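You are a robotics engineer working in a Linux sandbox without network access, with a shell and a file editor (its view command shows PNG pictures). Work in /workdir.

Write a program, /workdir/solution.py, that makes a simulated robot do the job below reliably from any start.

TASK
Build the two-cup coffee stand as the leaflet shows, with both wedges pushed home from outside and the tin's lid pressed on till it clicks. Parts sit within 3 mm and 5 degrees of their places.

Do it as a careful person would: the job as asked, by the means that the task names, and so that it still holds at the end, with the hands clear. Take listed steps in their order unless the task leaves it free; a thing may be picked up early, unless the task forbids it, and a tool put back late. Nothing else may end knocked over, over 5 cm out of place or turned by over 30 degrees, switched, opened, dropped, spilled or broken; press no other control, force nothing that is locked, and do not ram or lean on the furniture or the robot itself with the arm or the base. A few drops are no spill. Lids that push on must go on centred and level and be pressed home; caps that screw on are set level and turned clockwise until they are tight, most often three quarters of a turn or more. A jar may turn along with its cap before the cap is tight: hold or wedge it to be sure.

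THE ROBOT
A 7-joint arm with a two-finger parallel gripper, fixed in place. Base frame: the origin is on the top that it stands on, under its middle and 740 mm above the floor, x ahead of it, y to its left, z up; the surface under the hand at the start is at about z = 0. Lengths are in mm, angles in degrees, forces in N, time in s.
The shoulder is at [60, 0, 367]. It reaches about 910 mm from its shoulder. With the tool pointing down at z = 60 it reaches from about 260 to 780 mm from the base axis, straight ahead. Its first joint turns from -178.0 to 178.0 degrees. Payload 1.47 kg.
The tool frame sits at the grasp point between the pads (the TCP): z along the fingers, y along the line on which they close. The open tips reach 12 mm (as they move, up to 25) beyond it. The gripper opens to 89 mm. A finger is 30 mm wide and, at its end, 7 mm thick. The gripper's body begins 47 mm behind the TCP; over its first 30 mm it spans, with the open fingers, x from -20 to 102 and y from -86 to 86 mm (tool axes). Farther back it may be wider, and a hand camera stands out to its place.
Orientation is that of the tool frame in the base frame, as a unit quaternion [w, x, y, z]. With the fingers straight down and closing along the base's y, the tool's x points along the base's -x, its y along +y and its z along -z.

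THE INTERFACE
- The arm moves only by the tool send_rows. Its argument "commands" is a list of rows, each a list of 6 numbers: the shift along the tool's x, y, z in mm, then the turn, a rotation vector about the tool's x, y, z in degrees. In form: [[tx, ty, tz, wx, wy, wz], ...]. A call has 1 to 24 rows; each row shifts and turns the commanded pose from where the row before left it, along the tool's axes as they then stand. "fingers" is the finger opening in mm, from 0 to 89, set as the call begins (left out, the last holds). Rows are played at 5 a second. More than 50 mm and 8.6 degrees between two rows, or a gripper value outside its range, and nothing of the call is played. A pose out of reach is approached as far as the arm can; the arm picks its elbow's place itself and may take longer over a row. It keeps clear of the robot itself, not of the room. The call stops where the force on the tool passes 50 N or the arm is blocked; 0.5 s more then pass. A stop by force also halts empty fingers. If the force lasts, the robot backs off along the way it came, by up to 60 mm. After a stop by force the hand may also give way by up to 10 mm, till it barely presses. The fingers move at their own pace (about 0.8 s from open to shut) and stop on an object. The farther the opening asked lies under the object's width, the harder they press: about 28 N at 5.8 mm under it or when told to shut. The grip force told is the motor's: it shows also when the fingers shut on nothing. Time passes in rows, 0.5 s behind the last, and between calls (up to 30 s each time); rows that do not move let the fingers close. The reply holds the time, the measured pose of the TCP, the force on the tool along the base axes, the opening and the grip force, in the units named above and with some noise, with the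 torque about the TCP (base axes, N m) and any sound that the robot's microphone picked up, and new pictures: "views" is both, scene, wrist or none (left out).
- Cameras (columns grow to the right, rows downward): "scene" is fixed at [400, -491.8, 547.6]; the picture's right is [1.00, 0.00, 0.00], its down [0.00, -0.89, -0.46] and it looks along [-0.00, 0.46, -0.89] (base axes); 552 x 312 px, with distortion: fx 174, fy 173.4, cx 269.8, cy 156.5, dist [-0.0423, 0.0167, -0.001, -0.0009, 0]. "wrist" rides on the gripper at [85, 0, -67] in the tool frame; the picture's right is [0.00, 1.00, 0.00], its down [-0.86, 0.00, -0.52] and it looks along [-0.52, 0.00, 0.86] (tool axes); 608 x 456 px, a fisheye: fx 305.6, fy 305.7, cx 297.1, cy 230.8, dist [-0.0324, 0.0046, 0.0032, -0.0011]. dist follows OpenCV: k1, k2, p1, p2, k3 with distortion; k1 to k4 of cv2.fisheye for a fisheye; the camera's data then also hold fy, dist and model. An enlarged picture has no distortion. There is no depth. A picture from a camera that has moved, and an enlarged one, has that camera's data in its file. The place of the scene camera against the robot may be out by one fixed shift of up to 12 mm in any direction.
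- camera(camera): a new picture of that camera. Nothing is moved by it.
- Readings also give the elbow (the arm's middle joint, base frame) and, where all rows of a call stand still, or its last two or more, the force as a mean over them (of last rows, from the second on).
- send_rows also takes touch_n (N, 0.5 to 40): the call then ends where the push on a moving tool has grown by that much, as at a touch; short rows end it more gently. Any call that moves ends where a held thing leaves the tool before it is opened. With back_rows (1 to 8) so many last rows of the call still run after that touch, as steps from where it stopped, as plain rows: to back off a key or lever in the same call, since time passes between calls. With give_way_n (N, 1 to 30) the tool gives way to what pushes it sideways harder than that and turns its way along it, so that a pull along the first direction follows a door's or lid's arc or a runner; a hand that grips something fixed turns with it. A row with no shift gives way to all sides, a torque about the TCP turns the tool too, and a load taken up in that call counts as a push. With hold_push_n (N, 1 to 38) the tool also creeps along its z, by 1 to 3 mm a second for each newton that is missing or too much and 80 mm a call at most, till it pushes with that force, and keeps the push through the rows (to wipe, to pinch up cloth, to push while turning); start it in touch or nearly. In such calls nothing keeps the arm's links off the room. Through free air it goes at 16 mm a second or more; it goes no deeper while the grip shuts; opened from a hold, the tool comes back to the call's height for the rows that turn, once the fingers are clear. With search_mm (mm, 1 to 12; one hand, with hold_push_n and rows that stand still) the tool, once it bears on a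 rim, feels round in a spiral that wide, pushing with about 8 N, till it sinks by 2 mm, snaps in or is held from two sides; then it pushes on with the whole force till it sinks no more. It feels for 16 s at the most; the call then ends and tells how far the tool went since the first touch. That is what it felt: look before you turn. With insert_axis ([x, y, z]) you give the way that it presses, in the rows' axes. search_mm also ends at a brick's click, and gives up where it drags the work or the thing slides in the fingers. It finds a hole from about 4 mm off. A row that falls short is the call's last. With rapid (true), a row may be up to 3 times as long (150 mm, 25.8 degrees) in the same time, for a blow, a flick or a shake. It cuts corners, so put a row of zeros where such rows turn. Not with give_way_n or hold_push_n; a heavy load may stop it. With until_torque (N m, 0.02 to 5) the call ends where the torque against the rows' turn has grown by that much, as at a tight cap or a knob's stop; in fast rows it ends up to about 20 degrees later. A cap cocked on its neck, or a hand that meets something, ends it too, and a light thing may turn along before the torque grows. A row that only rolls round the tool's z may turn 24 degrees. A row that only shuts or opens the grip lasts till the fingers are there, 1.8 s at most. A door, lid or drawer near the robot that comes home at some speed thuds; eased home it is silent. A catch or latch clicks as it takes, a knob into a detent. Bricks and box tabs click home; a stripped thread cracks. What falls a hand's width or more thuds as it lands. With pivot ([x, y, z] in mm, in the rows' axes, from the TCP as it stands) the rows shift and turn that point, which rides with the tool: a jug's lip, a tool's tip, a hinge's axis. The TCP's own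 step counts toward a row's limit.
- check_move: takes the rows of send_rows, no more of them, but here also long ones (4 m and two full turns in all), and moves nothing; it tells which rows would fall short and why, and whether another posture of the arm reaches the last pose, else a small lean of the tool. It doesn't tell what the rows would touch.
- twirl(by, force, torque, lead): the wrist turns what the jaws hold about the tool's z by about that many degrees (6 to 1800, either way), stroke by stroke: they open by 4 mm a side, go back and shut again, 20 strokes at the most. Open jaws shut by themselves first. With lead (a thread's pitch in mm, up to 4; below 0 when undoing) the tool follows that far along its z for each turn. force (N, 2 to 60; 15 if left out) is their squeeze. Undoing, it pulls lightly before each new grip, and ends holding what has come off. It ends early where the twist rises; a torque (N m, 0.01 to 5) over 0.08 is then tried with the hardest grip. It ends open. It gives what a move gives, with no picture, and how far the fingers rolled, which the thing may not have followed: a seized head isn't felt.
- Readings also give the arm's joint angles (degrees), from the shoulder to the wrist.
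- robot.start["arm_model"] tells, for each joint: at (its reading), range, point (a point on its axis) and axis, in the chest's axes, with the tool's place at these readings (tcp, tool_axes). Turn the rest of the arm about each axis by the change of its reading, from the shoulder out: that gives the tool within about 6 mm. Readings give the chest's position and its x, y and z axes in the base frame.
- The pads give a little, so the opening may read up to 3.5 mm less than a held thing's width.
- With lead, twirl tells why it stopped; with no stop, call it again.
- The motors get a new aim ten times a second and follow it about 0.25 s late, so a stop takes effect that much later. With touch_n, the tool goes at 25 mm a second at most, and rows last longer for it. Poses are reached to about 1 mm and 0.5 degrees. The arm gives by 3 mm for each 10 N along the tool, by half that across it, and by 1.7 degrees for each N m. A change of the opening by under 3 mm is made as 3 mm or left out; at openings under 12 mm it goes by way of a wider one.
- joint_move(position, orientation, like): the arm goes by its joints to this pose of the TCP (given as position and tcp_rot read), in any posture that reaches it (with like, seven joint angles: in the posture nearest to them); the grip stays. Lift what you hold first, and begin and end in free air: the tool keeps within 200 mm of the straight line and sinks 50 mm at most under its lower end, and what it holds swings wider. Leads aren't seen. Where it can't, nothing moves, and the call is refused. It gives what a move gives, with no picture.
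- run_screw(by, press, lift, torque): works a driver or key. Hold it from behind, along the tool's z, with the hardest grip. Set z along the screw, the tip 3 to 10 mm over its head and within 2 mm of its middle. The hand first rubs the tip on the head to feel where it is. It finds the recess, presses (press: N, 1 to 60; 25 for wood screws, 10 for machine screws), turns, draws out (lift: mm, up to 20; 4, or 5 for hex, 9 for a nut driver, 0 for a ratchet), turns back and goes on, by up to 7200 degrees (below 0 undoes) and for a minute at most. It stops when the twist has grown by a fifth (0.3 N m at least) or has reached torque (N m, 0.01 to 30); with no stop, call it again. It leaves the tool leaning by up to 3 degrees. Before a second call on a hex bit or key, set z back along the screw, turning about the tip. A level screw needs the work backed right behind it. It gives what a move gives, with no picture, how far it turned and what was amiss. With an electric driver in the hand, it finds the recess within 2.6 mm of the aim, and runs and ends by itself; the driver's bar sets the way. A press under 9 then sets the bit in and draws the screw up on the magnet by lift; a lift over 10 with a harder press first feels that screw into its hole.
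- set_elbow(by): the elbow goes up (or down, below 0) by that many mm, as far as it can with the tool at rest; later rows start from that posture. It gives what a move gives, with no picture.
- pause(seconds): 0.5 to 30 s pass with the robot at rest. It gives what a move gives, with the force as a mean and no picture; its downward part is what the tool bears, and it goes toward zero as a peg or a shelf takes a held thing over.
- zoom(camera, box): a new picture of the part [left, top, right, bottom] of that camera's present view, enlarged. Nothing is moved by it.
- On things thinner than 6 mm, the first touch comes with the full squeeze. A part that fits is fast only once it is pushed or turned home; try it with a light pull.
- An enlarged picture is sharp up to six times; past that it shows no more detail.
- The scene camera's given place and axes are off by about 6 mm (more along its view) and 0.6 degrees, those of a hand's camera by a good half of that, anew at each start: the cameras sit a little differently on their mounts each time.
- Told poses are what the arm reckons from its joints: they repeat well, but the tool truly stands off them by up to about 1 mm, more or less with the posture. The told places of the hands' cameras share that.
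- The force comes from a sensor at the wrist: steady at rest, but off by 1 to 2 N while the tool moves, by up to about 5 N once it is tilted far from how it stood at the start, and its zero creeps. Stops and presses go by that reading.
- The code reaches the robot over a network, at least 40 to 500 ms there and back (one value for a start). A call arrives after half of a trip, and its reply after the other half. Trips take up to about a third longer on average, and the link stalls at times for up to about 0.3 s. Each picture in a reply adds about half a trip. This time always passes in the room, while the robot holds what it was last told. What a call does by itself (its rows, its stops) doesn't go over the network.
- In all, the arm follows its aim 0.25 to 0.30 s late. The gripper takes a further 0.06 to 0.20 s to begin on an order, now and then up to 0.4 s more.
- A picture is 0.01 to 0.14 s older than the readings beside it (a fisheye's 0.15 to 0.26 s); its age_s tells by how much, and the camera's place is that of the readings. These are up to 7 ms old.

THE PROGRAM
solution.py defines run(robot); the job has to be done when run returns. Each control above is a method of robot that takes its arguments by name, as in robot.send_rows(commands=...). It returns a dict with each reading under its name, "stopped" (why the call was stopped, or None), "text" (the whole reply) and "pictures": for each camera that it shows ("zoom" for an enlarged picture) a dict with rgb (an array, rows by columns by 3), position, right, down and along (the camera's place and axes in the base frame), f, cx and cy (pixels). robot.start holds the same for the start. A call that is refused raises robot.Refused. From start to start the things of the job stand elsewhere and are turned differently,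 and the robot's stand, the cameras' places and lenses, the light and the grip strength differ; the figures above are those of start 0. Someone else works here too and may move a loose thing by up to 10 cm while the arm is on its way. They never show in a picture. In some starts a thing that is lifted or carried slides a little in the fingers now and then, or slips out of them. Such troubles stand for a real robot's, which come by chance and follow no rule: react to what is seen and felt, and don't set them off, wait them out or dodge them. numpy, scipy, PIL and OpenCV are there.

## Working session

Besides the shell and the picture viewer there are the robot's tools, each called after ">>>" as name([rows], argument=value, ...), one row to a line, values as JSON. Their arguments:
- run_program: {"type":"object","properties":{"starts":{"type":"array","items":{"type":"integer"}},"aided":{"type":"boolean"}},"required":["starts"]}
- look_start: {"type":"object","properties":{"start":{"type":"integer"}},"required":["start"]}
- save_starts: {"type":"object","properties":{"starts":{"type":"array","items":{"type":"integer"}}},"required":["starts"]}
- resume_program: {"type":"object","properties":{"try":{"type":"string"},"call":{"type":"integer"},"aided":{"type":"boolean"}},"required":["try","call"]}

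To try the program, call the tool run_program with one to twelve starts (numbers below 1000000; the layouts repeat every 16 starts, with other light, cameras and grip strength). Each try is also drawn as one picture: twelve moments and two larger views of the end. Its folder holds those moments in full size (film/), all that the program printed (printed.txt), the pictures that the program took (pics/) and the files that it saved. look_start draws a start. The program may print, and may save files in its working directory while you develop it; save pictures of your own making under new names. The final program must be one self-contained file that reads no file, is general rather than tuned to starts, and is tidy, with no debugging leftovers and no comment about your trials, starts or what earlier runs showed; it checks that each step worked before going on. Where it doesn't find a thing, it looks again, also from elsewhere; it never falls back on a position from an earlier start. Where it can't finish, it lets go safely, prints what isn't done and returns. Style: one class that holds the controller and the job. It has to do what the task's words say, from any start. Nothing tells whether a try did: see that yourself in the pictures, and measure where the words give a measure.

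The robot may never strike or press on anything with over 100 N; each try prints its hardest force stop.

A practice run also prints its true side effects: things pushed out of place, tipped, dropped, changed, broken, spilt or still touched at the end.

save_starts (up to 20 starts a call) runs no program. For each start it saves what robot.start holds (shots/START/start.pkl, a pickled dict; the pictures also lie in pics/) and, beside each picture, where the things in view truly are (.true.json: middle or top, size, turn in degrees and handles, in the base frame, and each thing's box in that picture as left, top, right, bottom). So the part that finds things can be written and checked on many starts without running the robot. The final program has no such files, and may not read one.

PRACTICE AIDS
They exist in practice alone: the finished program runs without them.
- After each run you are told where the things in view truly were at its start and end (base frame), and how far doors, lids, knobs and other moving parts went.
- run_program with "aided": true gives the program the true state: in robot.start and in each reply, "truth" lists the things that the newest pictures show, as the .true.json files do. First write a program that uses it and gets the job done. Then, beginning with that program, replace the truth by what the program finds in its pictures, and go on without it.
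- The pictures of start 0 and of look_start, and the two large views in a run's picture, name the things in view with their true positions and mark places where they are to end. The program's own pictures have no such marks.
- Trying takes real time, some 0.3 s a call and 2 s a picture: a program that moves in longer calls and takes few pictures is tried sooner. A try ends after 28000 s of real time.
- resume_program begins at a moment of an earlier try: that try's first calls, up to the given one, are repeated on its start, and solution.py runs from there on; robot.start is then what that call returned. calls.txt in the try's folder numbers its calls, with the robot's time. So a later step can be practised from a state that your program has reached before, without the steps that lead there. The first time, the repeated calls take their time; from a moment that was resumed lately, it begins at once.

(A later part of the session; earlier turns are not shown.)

>>> run_program(starts=[90,91,92,93,94,95,73,88], aided=true)

```text
start 90: the program ran to its end; ended at 2338 s after 1388 calls; force stops 0; side effects: none; picture: runs/077_start90/film.png
truly, at the start (base frame, mm): drip dish middle [293.0, -472.0, 8.0], turned -100.0 degrees; enamel cup middle [169.0, -500.0, 29.0], turned -80.0 degrees; stand upright middle [440.0, 195.0, 116.0], turned -90.0 degrees; locking wedge middle [132.0, -154.0, 12.0], turned -68.0 degrees; brass collar middle [184.0, -715.0, 11.0], turned -68.0 degrees; flannel coffee sock middle [433.0, -542.0, 72.0], turned -90.0 degrees; drip dish middle [286.0, -611.0, 8.0], turned -87.0 degrees; enamel cup middle [126.0, -614.0, 29.0], turned -60.0 degrees; stand upright middle [440.0, 130.0, 116.0], turned -90.0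 degrees; locking wedge middle [203.0, -187.0, 12.0], turned 73.0 degrees; brass collar middle [353.0, -721.0, 11.0], turned -104.0 degrees; flannel coffee sock middle [433.0, -628.0, 72.0], turned -90.0 degrees; name rail middle [375.0, 95.0, 36.0], turned -90.0 degrees; stand top board middle [250.0, 107.0, 7.0], turned -79.0 degrees; painted crest middle [445.0, 55.0, 42.0], turned -90.0 degrees; wooden coffee scoop middle [448.0, -17.0, 62.0], turned -90.0 degrees
truly, at the end (base frame, mm): stand upright middle [337.0, -115.0, 120.0], turned -90.0 degrees; locking wedge middle [328.0, -315.0, 215.0], turned 90.0 degrees; brass collar middle [298.0, -261.0, 200.0], turned -176.0 degrees; flannel coffee sock middle [271.0, -170.0, 173.0], turned -90.0 degrees; stand upright middle [337.0, -315.0, 120.0], turned -90.0 degrees; locking wedge middle [328.0, -115.0, 215.0], turned -90.0 degrees; brass collar middle [298.0, -170.0, 200.0], turned -86.0 degrees; flannel coffee sock middle [271.0, -261.0, 173.0], turned -90.0 degrees; stand top board middle [313.0, -215.0, 195.0], turned -90.0 degrees; painted crest middle [351.0, -215.0, 220.0], turned -90.0 degrees; wooden coffee scoop middle [358.0, -376.0, 66.0], turned -90.0 degrees; small coffee tin middle [290.0, -377.0, 51.0], turned -113.0 degrees; coffee tin lid middle [290.0, -377.0, 90.0], turned -83.0 degrees; coffee stand base middle [315.0, -250.0, 14.0], turned -90.0 degrees
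trouble 800 the sock does not go home
trouble 911 the sock does not go in
trouble 1022 the sock does not go in
trouble 1133 the sock does not go in
trouble 1146 the sock has turned in the fingers

start 91: the program ran to its end; ended at 1223 s after 840 calls; force stops 0; side effects: none; picture: runs/077_start91/film.png
truly, at the start (base frame, mm): drip dish middle [299.0, -488.0, 8.0], turned -70.0 degrees; enamel cup middle [168.0, -510.0, 29.0], turned -67.0 degrees; stand upright middle [440.0, 195.0, 116.0], turned -90.0 degrees; locking wedge middle [143.0, -185.0, 12.0], turned -66.0 degrees; brass collar middle [161.0, -698.0, 11.0], turned -104.0 degrees; flannel coffee sock middle [433.0, -542.0, 72.0], turned -90.0 degrees; drip dish middle [279.0, -605.0, 8.0], turned -84.0 degrees; enamel cup middle [173.0, -605.0, 29.0], turned -110.0 degrees; stand upright middle [440.0, 130.0, 116.0], turned -90.0 degrees; locking wedge middle [205.0, -206.0, 12.0], turned 88.0 degrees; brass collar middle [311.0, -707.0, 11.0], turned -97.0 degrees; flannel coffee sock middle [433.0, -628.0, 72.0], turned -90.0 degrees; name rail middle [375.0, 95.0, 36.0], turned -90.0 degrees; stand top board middle [247.0, 101.0, 7.0], turned -83.0 degrees; painted crest middle [445.0, 55.0, 42.0], turned -90.0 degrees; wooden coffee scoop middle [448.0, -17.0, 62.0], turned -90.0 degrees
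truly, at the end (base frame, mm): enamel cup middle [286.0, -170.0, 57.0], turned -90.0 degrees; stand upright middle [337.0, -115.0, 120.0], turned -90.0 degrees; locking wedge middle [328.0, -314.0, 215.0], turned 90.0 degrees; brass collar middle [298.0, -260.0, 200.0], turned -77.0 degrees; flannel coffee sock middle [271.0, -170.0, 173.0], turned -90.0 degrees; drip dish middle [297.0, -260.0, 32.0], turned -26.0 degrees; enamel cup middle [285.0, -260.0, 57.0], turned -90.0 degrees; stand upright middle [337.0, -315.0, 120.0], turned -90.0 degrees; locking wedge middle [328.0, -116.0, 215.0], turned -90.0 degrees; brass collar middle [297.0, -170.0, 200.0], turned -41.0 degrees; flannel coffee sock middle [271.0, -260.0, 173.0], turned -89.0 degrees; name rail middle [353.0, -215.0, 164.0], turned -90.0 degrees; stand top board middle [313.0, -215.0, 195.0], turned -90.0 degrees; painted crest middle [351.0, -215.0, 220.0], turned -90.0 degrees; wooden coffee scoop middle [358.0, -376.0, 66.0], turned -90.0 degrees; small coffee tin middle [292.0, -376.0, 51.0], turned -87.0 degrees

start 92: the program ran to its end; ended at 1288 s after 836 calls; force stops 0; side effects: none; picture: runs/077_start92/film.png
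truly, at the start (base frame, mm): drip dish middle [322.0, -479.0, 8.0], turned -87.0 degrees; enamel cup middle [193.0, -511.0, 29.0], turned -76.0 degrees; stand upright middle [440.0, 195.0, 116.0], turned -90.0 degrees; locking wedge middle [117.0, -148.0, 12.0], turned -112.0 degrees; brass collar middle [104.0, -691.0, 11.0], turned -70.0 degrees; flannel coffee sock middle [433.0, -542.0, 72.0], turned -90.0 degrees; drip dish middle [295.0, -574.0, 8.0], turned -100.0 degrees; enamel cup middle [148.0, -596.0, 29.0], turned -89.0 degrees; stand upright middle [440.0, 130.0, 116.0], turned -90.0 degrees; locking wedge middle [183.0, -200.0, 12.0], turned 107.0 degrees; brass collar middle [251.0, -705.0, 11.0], turned -112.0 degrees; flannel coffee sock middle [433.0, -628.0, 72.0], turned -90.0 degrees; name rail middle [375.0, 95.0, 36.0], turned -90.0 degrees; stand top board middle [219.0, 123.0, 7.0], turned -108.0 degrees; painted crest middle [445.0, 55.0, 42.0], turned -90.0 degrees; wooden coffee scoop middle [448.0, -17.0, 62.0], turned -90.0 degrees
truly, at the end (base frame, mm): stand upright middle [337.0, -115.0, 120.0], turned -90.0 degrees; locking wedge middle [328.0, -116.0, 215.0], turned -90.0 degrees; brass collar middle [297.0, -260.0, 200.0], turned -70.0 degrees; flannel coffee sock middle [271.0, -171.0, 173.0], turned -90.0 degrees; drip dish middle [297.0, -261.0, 32.0], turned -105.0 degrees; enamel cup middle [286.0, -260.0, 57.0], turned -91.0 degrees; stand upright middle [337.0, -315.0, 120.0], turned -90.0 degrees; locking wedge middle [328.0, -314.0, 215.0], turned 90.0 degrees; brass collar middle [297.0, -170.0, 200.0], turned -55.0 degrees; flannel coffee sock middle [271.0, -260.0, 173.0], turned -90.0 degrees; name rail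 middle [353.0, -215.0, 164.0], turned -90.0 degrees; stand top board middle [312.0, -215.0, 195.0], turned -90.0 degrees; painted crest middle [351.0, -215.0, 220.0], turned -90.0 degrees; wooden coffee scoop middle [358.0, -376.0, 66.0], turned -90.0 degrees; small coffee tin middle [292.0, -377.0, 51.0], turned -94.0 degrees; coffee tin lid middle [292.0, -377.0, 90.0], turned -23.0 degrees

start 93: the program ran to its end; ended at 1635 s after 870 calls; force stops 0; side effects: none; picture: runs/077_start93/film.png
truly, at the start (base frame, mm): drip dish middle [320.0, -499.0, 8.0], turned -95.0 degrees; enamel cup middle [223.0, -474.0, 29.0], turned -101.0 degrees; stand upright middle [440.0, 195.0, 116.0], turned -90.0 degrees; locking wedge middle [177.0, -135.0, 12.0], turned -83.0 degrees; brass collar middle [109.0, -639.0, 11.0], turned -112.0 degrees; flannel coffee sock middle [433.0, -542.0, 72.0], turned -90.0 degrees; drip dish middle [290.0, -591.0, 8.0], turned -95.0 degrees; enamel cup middle [108.0, -494.0, 29.0], turned -117.0 degrees; stand upright middle [440.0, 130.0, 116.0], turned -90.0 degrees; locking wedge middle [146.0, -215.0, 12.0], turned 93.0 degrees; brass collar middle [204.0, -707.0, 11.0], turned -73.0 degrees; flannel coffee sock middle [433.0, -628.0, 72.0], turned -90.0 degrees; name rail middle [375.0, 95.0, 36.0], turned -90.0 degrees; stand top board middle [216.0, 112.0, 7.0], turned -98.0 degrees; painted crest middle [445.0, 55.0, 42.0], turned -90.0 degrees; wooden coffee scoop middle [448.0, -17.0, 62.0], turned -90.0 degrees
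truly, at the end (base frame, mm): enamel cup middle [286.0, -170.0, 57.0], turned -91.0 degrees; stand upright middle [337.0, -115.0, 120.0], turned -90.0 degrees; locking wedge middle [328.0, -314.0, 215.0], turned 90.0 degrees; brass collar middle [298.0, -170.0, 200.0], turned 11.0 degrees; flannel coffee sock middle [272.0, -171.0, 173.0], turned -90.0 degrees; drip dish middle [298.0, -261.0, 32.0], turned -94.0 degrees; enamel cup middle [285.0, -260.0, 57.0], turned -91.0 degrees; stand upright middle [337.0, -315.0, 120.0], turned -90.0 degrees; locking wedge middle [328.0, -115.0, 215.0], turned -90.0 degrees; brass collar middle [297.0, -261.0, 200.0], turned -42.0 degrees; flannel coffee sock middle [271.0, -261.0, 173.0], turned -90.0 degrees; name rail middle [353.0, -215.0, 164.0], turned -90.0 degrees; stand top board middle [313.0, -215.0, 195.0], turned -90.0 degrees; painted crest middle [351.0, -215.0, 220.0], turned -90.0 degrees; wooden coffee scoop middle [360.0, -376.0, 66.0], turned -90.0 degrees; small coffee tin middle [292.0, -377.0, 51.0], turned -128.0 degrees

start 94: the program ran to its end; ended at 2128 s after 1601 calls; force stops 0; side effects: none; picture: runs/077_start94/film.png
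truly, at the start (base frame, mm): drip dish middle [206.0, -501.0, 8.0], turned -121.0 degrees; enamel cup middle [88.0, -468.0, 29.0], turned -108.0 degrees; stand upright middle [440.0, 195.0, 116.0], turned -90.0 degrees; locking wedge middle [157.0, -159.0, 12.0], turned -91.0 degrees; brass collar middle [188.0, -711.0, 11.0], turned -89.0 degrees; flannel coffee sock middle [433.0, -542.0, 72.0], turned -90.0 degrees; drip dish middle [312.0, -501.0, 8.0], turned -80.0 degrees; enamel cup middle [144.0, -608.0, 29.0], turned -91.0 degrees; stand upright middle [440.0, 130.0, 116.0], turned -90.0 degrees; locking wedge middle [199.0, -165.0, 12.0], turned 60.0 degrees; brass collar middle [337.0, -733.0, 11.0], turned -82.0 degrees; flannel coffee sock middle [433.0, -628.0, 72.0], turned -90.0 degrees; name rail middle [375.0, 95.0, 36.0], turned -90.0 degrees; stand top board middle [221.0, 117.0, 7.0], turned -79.0 degrees; painted crest middle [445.0, 55.0, 42.0], turned -90.0 degrees; wooden coffee scoop middle [448.0, -17.0, 62.0], turned -90.0 degrees
truly, at the end (base frame, mm): drip dish middle [298.0, -261.0, 32.0], turned -121.0 degrees; enamel cup middle [286.0, -170.0, 57.0], turned -90.0 degrees; stand upright middle [337.0, -116.0, 120.0], turned -90.0 degrees; locking wedge middle [328.0, -116.0, 215.0], turned -90.0 degrees; brass collar middle [298.0, -171.0, 201.0], turned 179.0 degrees; flannel coffee sock middle [272.0, -171.0, 173.0], turned -90.0 degrees; drip dish middle [298.0, -170.0, 32.0], turned -81.0 degrees; enamel cup middle [286.0, -260.0, 57.0], turned -90.0 degrees; stand upright middle [337.0, -316.0, 120.0], turned -90.0 degrees; locking wedge middle [328.0, -315.0, 215.0], turned 90.0 degrees; brass collar middle [297.0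, -261.0, 213.0], turned 11.0 degrees; flannel coffee sock middle [434.0, -629.0, 72.0], turned -90.0 degrees; stand top board middle [313.0, -216.0, 195.0], turned -90.0 degrees; painted crest middle [351.0, -216.0, 220.0], turned -90.0 degrees; wooden coffee scoop middle [358.0, -376.0, 66.0], turned -90.0 degrees; small coffee tin middle [291.0, -377.0, 51.0], turned -78.0 degrees
trouble 1059 the sock does not go in
trouble 1163 the sock does not go in
trouble 1267 the sock does not go in
trouble 1371 the sock does not go in
trouble 1474 the sock does not go in
gave up sock the sock does not go in

start 95: the program ran to its end; ended at 2025 s after 1126 calls; force stops 0; side effects: cf collar1 on the floor; picture: runs/077_start95/film.png
truly, at the start (base frame, mm): drip dish middle [321.0, -486.0, 8.0], turned -90.0 degrees; enamel cup middle [79.0, -367.0, 29.0], turned -65.0 degrees; stand upright middle [440.0, 195.0, 116.0], turned -90.0 degrees; locking wedge middle [173.0, -106.0, 12.0], turned -83.0 degrees; brass collar middle [187.0, -724.0, 11.0], turned -121.0 degrees; flannel coffee sock middle [433.0, -542.0, 72.0], turned -90.0 degrees; drip dish middle [322.0, -579.0, 8.0], turned -86.0 degrees; enamel cup middle [94.0, -577.0, 29.0], turned -83.0 degrees; stand upright middle [440.0, 130.0, 116.0], turned -90.0 degrees; locking wedge middle [177.0, -214.0, 12.0], turned 86.0 degrees; brass collar middle [216.0, -617.0, 11.0], turned -63.0 degrees; flannel coffee sock middle [433.0, -628.0, 72.0], turned -90.0 degrees; name rail middle [375.0, 95.0, 36.0], turned -90.0 degrees; stand top board middle [207.0, 125.0, 7.0], turned -88.0 degrees; painted crest middle [445.0, 55.0, 42.0], turned -90.0 degrees; wooden coffee scoop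 middle [448.0, -17.0, 62.0], turned -90.0 degrees
truly, at the end (base frame, mm): stand upright middle [337.0, -115.0, 120.0], turned -90.0 degrees; locking wedge middle [328.0, -116.0, 215.0], turned -90.0 degrees; brass collar middle [297.0, -260.0, 201.0], turned -87.0 degrees; flannel coffee sock middle [271.0, -260.0, 173.0], turned -90.0 degrees; drip dish middle [297.0, -260.0, 32.0], turned -88.0 degrees; enamel cup middle [285.0, -260.0, 57.0], turned -90.0 degrees; stand upright middle [337.0, -315.0, 120.0], turned -90.0 degrees; locking wedge middle [328.0, -315.0, 215.0], turned 89.0 degrees; flannel coffee sock middle [433.0, -628.0, 72.0], turned -90.0 degrees; stand top board middle [312.0, -215.0, 195.0], turned -90.0 degrees; painted crest middle [350.0, -215.0, 220.0], turned -90.0 degrees; wooden coffee scoop middle [358.0, -376.0, 66.0], turned -90.0 degrees; small coffee tin middle [291.0, -376.0, 51.0], turned -82.0 degrees; coffee tin lid middle [291.0, -376.0, 90.0], turned -22.0 degrees; coffee stand base middle [315.0, -250.0, 14.0], turned -90.0 degrees
trouble 737 the collar slipped out of the fingers
trouble 836 the collar slipped out of the fingers
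gave up sock the collar is nowhere to be seen
trouble 1086 the sock does not go home

start 73: the program ran to its end; ended at 1335 s after 865 calls; force stops 0; side effects: none; picture: runs/077_start73/film.png
truly, at the start (base frame, mm): drip dish middle [327.0, -492.0, 8.0], turned -86.0 degrees; enamel cup middle [109.0, -482.0, 29.0], turned -58.0 degrees; stand upright middle [440.0, 195.0, 116.0], turned -90.0 degrees; locking wedge middle [197.0, -127.0, 12.0], turned -120.0 degrees; brass collar middle [214.0, -732.0, 11.0], turned -74.0 degrees; flannel coffee sock middle [433.0, -542.0, 72.0], turned -90.0 degrees; drip dish middle [302.0, -595.0, 8.0], turned -59.0 degrees; enamel cup middle [161.0, -575.0, 29.0], turned -85.0 degrees; stand upright middle [440.0, 130.0, 116.0], turned -90.0 degrees; locking wedge middle [188.0, -285.0, 12.0], turned 89.0 degrees; brass collar middle [321.0, -719.0, 11.0], turned -97.0 degrees; flannel coffee sock middle [433.0, -628.0, 72.0], turned -90.0 degrees; name rail middle [375.0, 95.0, 36.0], turned -90.0 degrees; stand top board middle [220.0, 111.0, 7.0], turned -72.0 degrees; painted crest middle [445.0, 55.0, 42.0], turned -90.0 degrees; wooden coffee scoop middle [448.0, -17.0, 62.0], turned -90.0 degrees
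truly, at the end (base frame, mm): stand upright middle [337.0, -115.0, 120.0], turned -90.0 degrees; locking wedge middle [328.0, -116.0, 215.0], turned -90.0 degrees; brass collar middle [298.0, -260.0, 200.0], turned 52.0 degrees; flannel coffee sock middle [271.0, -171.0, 173.0], turned -90.0 degrees; drip dish middle [297.0, -261.0, 32.0], turned -58.0 degrees; enamel cup middle [286.0, -260.0, 57.0], turned -90.0 degrees; stand upright middle [337.0, -315.0, 120.0], turned -90.0 degrees; locking wedge middle [328.0, -314.0, 215.0], turned 90.0 degrees; brass collar middle [298.0, -170.0, 200.0], turned 17.0 degrees; flannel coffee sock middle [272.0, -261.0, 173.0], turned -90.0 degrees; name rail middle [354.0, -215.0, 164.0], turned -90.0 degrees; stand top board middle [313.0, -215.0, 195.0], turned -90.0 degrees; painted crest middle [351.0, -215.0, 220.0], turned -90.0 degrees; wooden coffee scoop middle [357.0, -376.0, 66.0], turned -90.0 degrees; small coffee tin middle [292.0, -377.0, 51.0], turned -114.0 degrees; coffee tin lid middle [292.0, -377.0, 90.0], turned -37.0 degrees

start 88: the program ran to its end; ended at 1463 s after 880 calls; force stops 0; side effects: none; picture: runs/077_start88/film.png
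truly, at the start (base frame, mm): drip dish middle [291.0, -500.0, 8.0], turned -86.0 degrees; enamel cup middle [141.0, -500.0, 29.0], turned -102.0 degrees; stand upright middle [440.0, 195.0, 116.0], turned -90.0 degrees; locking wedge middle [189.0, -60.0, 12.0], turned -67.0 degrees; brass collar middle [203.0, -713.0, 11.0], turned -114.0 degrees; flannel coffee sock middle [433.0, -542.0, 72.0], turned -90.0 degrees; drip dish middle [317.0, -592.0, 8.0], turned -86.0 degrees; enamel cup middle [127.0, -603.0, 29.0], turned -98.0 degrees; stand upright middle [440.0, 130.0, 116.0], turned -90.0 degrees; locking wedge middle [192.0, -181.0, 12.0], turned 76.0 degrees; brass collar middle [323.0, -685.0, 11.0], turned -112.0 degrees; flannel coffee sock middle [433.0, -628.0, 72.0], turned -90.0 degrees; name rail middle [375.0, 95.0, 36.0], turned -90.0 degrees; stand top board middle [255.0, 139.0, 7.0], turned -100.0 degrees; painted crest middle [445.0, 55.0, 42.0], turned -90.0 degrees; wooden coffee scoop middle [448.0, -17.0, 62.0], turned -90.0 degrees
truly, at the end (base frame, mm): stand upright middle [337.0, -115.0, 120.0], turned -90.0 degrees; locking wedge middle [328.0, -116.0, 215.0], turned -90.0 degrees; brass collar middle [297.0, -260.0, 200.0], turned 3.0 degrees; flannel coffee sock middle [270.0, -171.0, 173.0], turned -90.0 degrees; drip dish middle [297.0, -260.0, 32.0], turned -87.0 degrees; enamel cup middle [284.0, -259.0, 57.0], turned -90.0 degrees; stand upright middle [337.0, -315.0, 120.0], turned -90.0 degrees; locking wedge middle [328.0, -314.0, 215.0], turned 90.0 degrees; brass collar middle [297.0, -171.0, 200.0], turned 7.0 degrees; flannel coffee sock middle [270.0, -262.0, 173.0], turned -90.0 degrees; name rail middle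 [353.0, -215.0, 164.0], turned -90.0 degrees; stand top board middle [313.0, -215.0, 195.0], turned -90.0 degrees; painted crest middle [351.0, -216.0, 220.0], turned -90.0 degrees; wooden coffee scoop middle [358.0, -376.0, 66.0], turned -90.0 degrees; small coffee tin middle [291.0, -377.0, 51.0], turned -67.0 degrees; coffee tin lid middle [291.0, -377.0, 90.0], turned -122.0 degrees
```

```bash
cd /workdir; source tmp/sec.sh; cat tmp/sec.sh; sec 77 94 15 80 200 | awk '/TOUCH/{n++; if (n>3) next} !/TOUCH/{n=0} {print}'; sec 77 94 16 80 200 | awk '/TOUCH/{n++; if (n>3) next} !/TOUCH/{n=0} {print}'
```

```text
sec () 
{ 
    awk -v a="== $3 " -v b="== $(($3+1)) " 'index($0,a)==1{p=1} index($0,b)==1{p=0} p' runs/0$1_start$2/log.txt | sed 's/stopped in row \([0-9]*\): the force on the tool changed by as much as was asked; th\?/TOUCH\1/; s/ q\[[^]]*\]//; s/ | t: .*//; s/  */ /g; s/send_ //' | grep -v "^Trying again" | cut -c1-${5:-170} | head -${4:-30}
}
== 15 collar: call 639 t 903.5 cpu 84
 grip collar #157 lean -12 yaw 89 spin None room 25.0
 v121 collar ok 0.98 at [ 188.2 -711.3 0. -0.6 0. 0. ] d [-1.8 -0.6 0. 0. 0. -0.1] TRUE[-0.2 0.3 0.5] y t0/0
 v122 collar ok 0.76 at [ 188. -711.4 0. -0.6 0. 0. ] d [-0.2 -0.1 0. -0. 0. 0. ] TRUE[0. 0.4 0.5] y t0/0
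 spot [ 180. -600. 0. -0.57 0. 0. ] 0.2
 v123 held collar 0.97 0.97 at [ 179.7 -582.5 83.8 -0.6 0. 0.1] d [ 0.1 -0.6 -0.1 0. 0. 0.2] TRUE[ 0.3 0.5 -0.3] y t0/0
 #657 t932.7 {'touch_n': 3} p[180.4, -598.3, 28.4] F[-0.5, 0.3, 0.0] w60.0/27.7 TOUCH7 
 grip collar #78 lean 0 yaw 44 spin 150 room 25.0
 v124 collar ok 0.99 at [ 179.7 -599.8 0. -0.6 -0. 0. ] d [-0.6 0.9 0. 0. -0. 0. ] TRUE[ 0.3 -0.2 0.5] y t0/0
 v125 collar ok 0.79 at [ 180. -600.1 0. -0.6 -0. 0. ] d [ 0.3 -0.3 0. -0. 0. -0. ] TRUE[-0. 0.1 0.5] y t0/0
 v126 held collar 0.98 0.98 at [ 297.7 -170.7 249.2 149.8 -0.1 0.2] d [ 0.2 -0.6 -0.1 0. 0. 0.2] TRUE[-0.7 -0.3 -0.7] y t0/0
 v127 board ok 1.00 at [ 314. -215. 188.6 -0.2 -0.5 0.2] d [ 2. 1.1 -0. -0. -0. -0. ] TRUE[-1.9 0.1 -0.6] y0 t0/0
 #685 t970.8 {'touch_n': 4} p[297.6, -170.7, 223.7] F[-0.6, 0.8, 1.4] w58.0/28.0 TOUCH8 
 before press [ 0.05 0.81 4.41 -0.08 -0.15 0.16]
 #686 t972.4 {'touch_n': 10} p[297.6, -170.7, 223.5] F[-0.7, 0.6, 0.9] w58.0/27.6 TOUCH5 
 after press [ 0.02 0.85 4.21 -0.2 -0.08 0.25]
 v128 collar ok 1.00 at [ 298.1 -170.8 191.2 149.8 -0.2 0.1] d [ 0. 0.9 0.6 0.5 -0.5 -0. ] TRUE[-1.2 -0.2 -0.7] y t0/0
 SEATED collar [ 0. 0.9 0.6 0.5 -0.5 -0. ] nominal [ 0.52 -0.41 -0.1 ] []
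== 16 collar: call 693 t 980.6 cpu 86
 grip collar #185 lean -22 yaw 107 spin None room 15.6
 v129 collar ok 0.80 at [ 337.4 -732.9 -0. 2. -0. -0. ] d [ 0.3 0.4 -0. -0. -0. 0. ] TRUE[-0.4 -0.1 0.5] y t0/0
 v130 collar ok 0.99 at [ 337.5 -733.9 0. 2. -0. 0. ] d [ 0.1 -1. 0. 0. 0. -0. ] TRUE[-0.5 0.9 0.5] y t0/0
 spot [ 260. -580. 0. 1.97 0. 0. ] 0.2
 v131 held collar 0.99 0.99 at [ 250.6 -550.3 79.2 2. 0.1 0. ] d [ 0.7 -0.5 -0.2 0. -0. 0.1] TRUE[-0.6 0.3 -0.7] y t0/0
 #712 t1011.5 {'touch_n': 3} p[259.1, -575.3, 29.2] F[-0.3, 0.4, -0.2] w59.1/28.3 TOUCH7 
 grip collar #104 lean 0 yaw 62 spin 120 room 25.0
 v132 collar ok 0.97 at [ 259.8 -579.4 -0. 2. -0. 0. ] d [-0.6 0.7 -0. 0. -0. 0.1] TRUE[ 0.2 -0.6 0.5] y t0/0
 v133 collar ok 0.81 at [ 260. -580.2 0. 2. 0. 0. ] d [ 0.2 -0.7 0. 0. 0. -0. ] TRUE[-0. 0.2 0.5] y t0/0
 v134 held collar 0.99 0.99 at [ 297.9 -260.8 249.1 119.9 -0.1 0.1] d [ 0.3 -0.5 -0.2 0. 0. 0.2] TRUE[-0.9 -0.2 -0.6] y t0/0
 v135 board ok 0.98 at [ 314.2 -215.3 188.6 -0.2 -0.5 0.2] d [ 0.3 -0.2 -0. 0. 0. 0. ] TRUE[-2.2 0.3 -0.6] y0 t0/0
 #740 t1049.7 {'touch_n': 4} p[297.7, -260.3, 223.1] F[0.1, 0.4, 0.2] w59.6/27.7 TOUCH8 
 before press [-0.16 0.16 4.11 0.09 0.07 0.26]
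 #741 t1051.3 {'touch_n': 10} p[297.6, -260.7, 223.1] F[0.3, 0.7, 0.2] w59.6/27.4 TOUCH5 
 after press [-0.45 0.44 4.11 0.09 0.07 0.26]
 v136 collar ok 0.50 at [ 306.9 -261.7 190.3 120. 0.2 -0.3] d [-5.4 -6.4 -0.1 0.2 0.1 0.1] TRUE[ 9.2 2.7 12.2] y t180/0
 SEATED collar [-5.4 -6.4 -0.1 0.2 0.1 0.1] nominal [ 9.33 -1.33 -0.99] []
 grip collar #91 lean 0 yaw 165 spin 120 room 1.1
 v137 collar ok 0.58 at [ 315.7 -258.9 190.3 119.9 0.2 -0.3] d [-2. -9. -0.1 0. 0. -0.1] TRUE[ 0.4 -0.1 12.2] y t180/0
 grip collar #91 lean 0 yaw 165 spin 120 room 1.0
 v138 collar ok 0.64 at [ 315.9 -259. 190.3 119.9 0.2 -0.3] d [-0.1 -0.2 -0. -0. -0. 0. ] TRUE[ 0.2 -0. 12.2] y t180/0
 v139 collar ok 0.66 at [ 316.6 -259.1 190.3 119.9 0.2 -0.3] d [-0.5 -0.5 -0. -0. -0. 0. ] TRUE[-0.5 0.1 12.2] y t180/0
 v140 held collar 0.70 0.70 at [ 297.1 -260.8 248.4 119.9 -0. -0. ] d [ 0. -0.1 -0.2 -0. 0. 0. ] TRUE[-1.1 -0.2 12.1] y t180/0
 v141 board ok 1.00 at [ 313.7 -215.3 188.6 -0.2 -0.5 0.2] d [-0.5 -0. 0. 0. 0. 0. ] TRUE[-1.7 0.3 -0.6] y0 t0/0
 #775 t1095.0 {'touch_n': 4} p[297.5, -260.0, 225.3] F[0.3, 0.3, 0.2] w58.4/27.6 TOUCH10 
 before press [-0.32 -0.27 -0.15 0.07 0.16 0.1 ]
 #776 t1096.6 {'touch_n': 10} p[298.0, -260.4, 225.0] F[0.1, 0.6, 0.4] w58.4/26.6 TOUCH5 
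 after press [-0.97 -0.46 -0.45 0.07 0.25 0.17]
 v142 collar ok 0.69 at [ 298.5 -260.5 190.4 119.8 -0.6 0.4] d [-0.4 -0.2 0.1 0.9 -0.7 -0. ] TRUE[-0.6 -0.4 12.1] y t180/1
 SEATED collar [-0.4 -0.2 0.1 0.9 -0.7 -0. ] nominal [ 0.93 -0.13 -0.88] []
```

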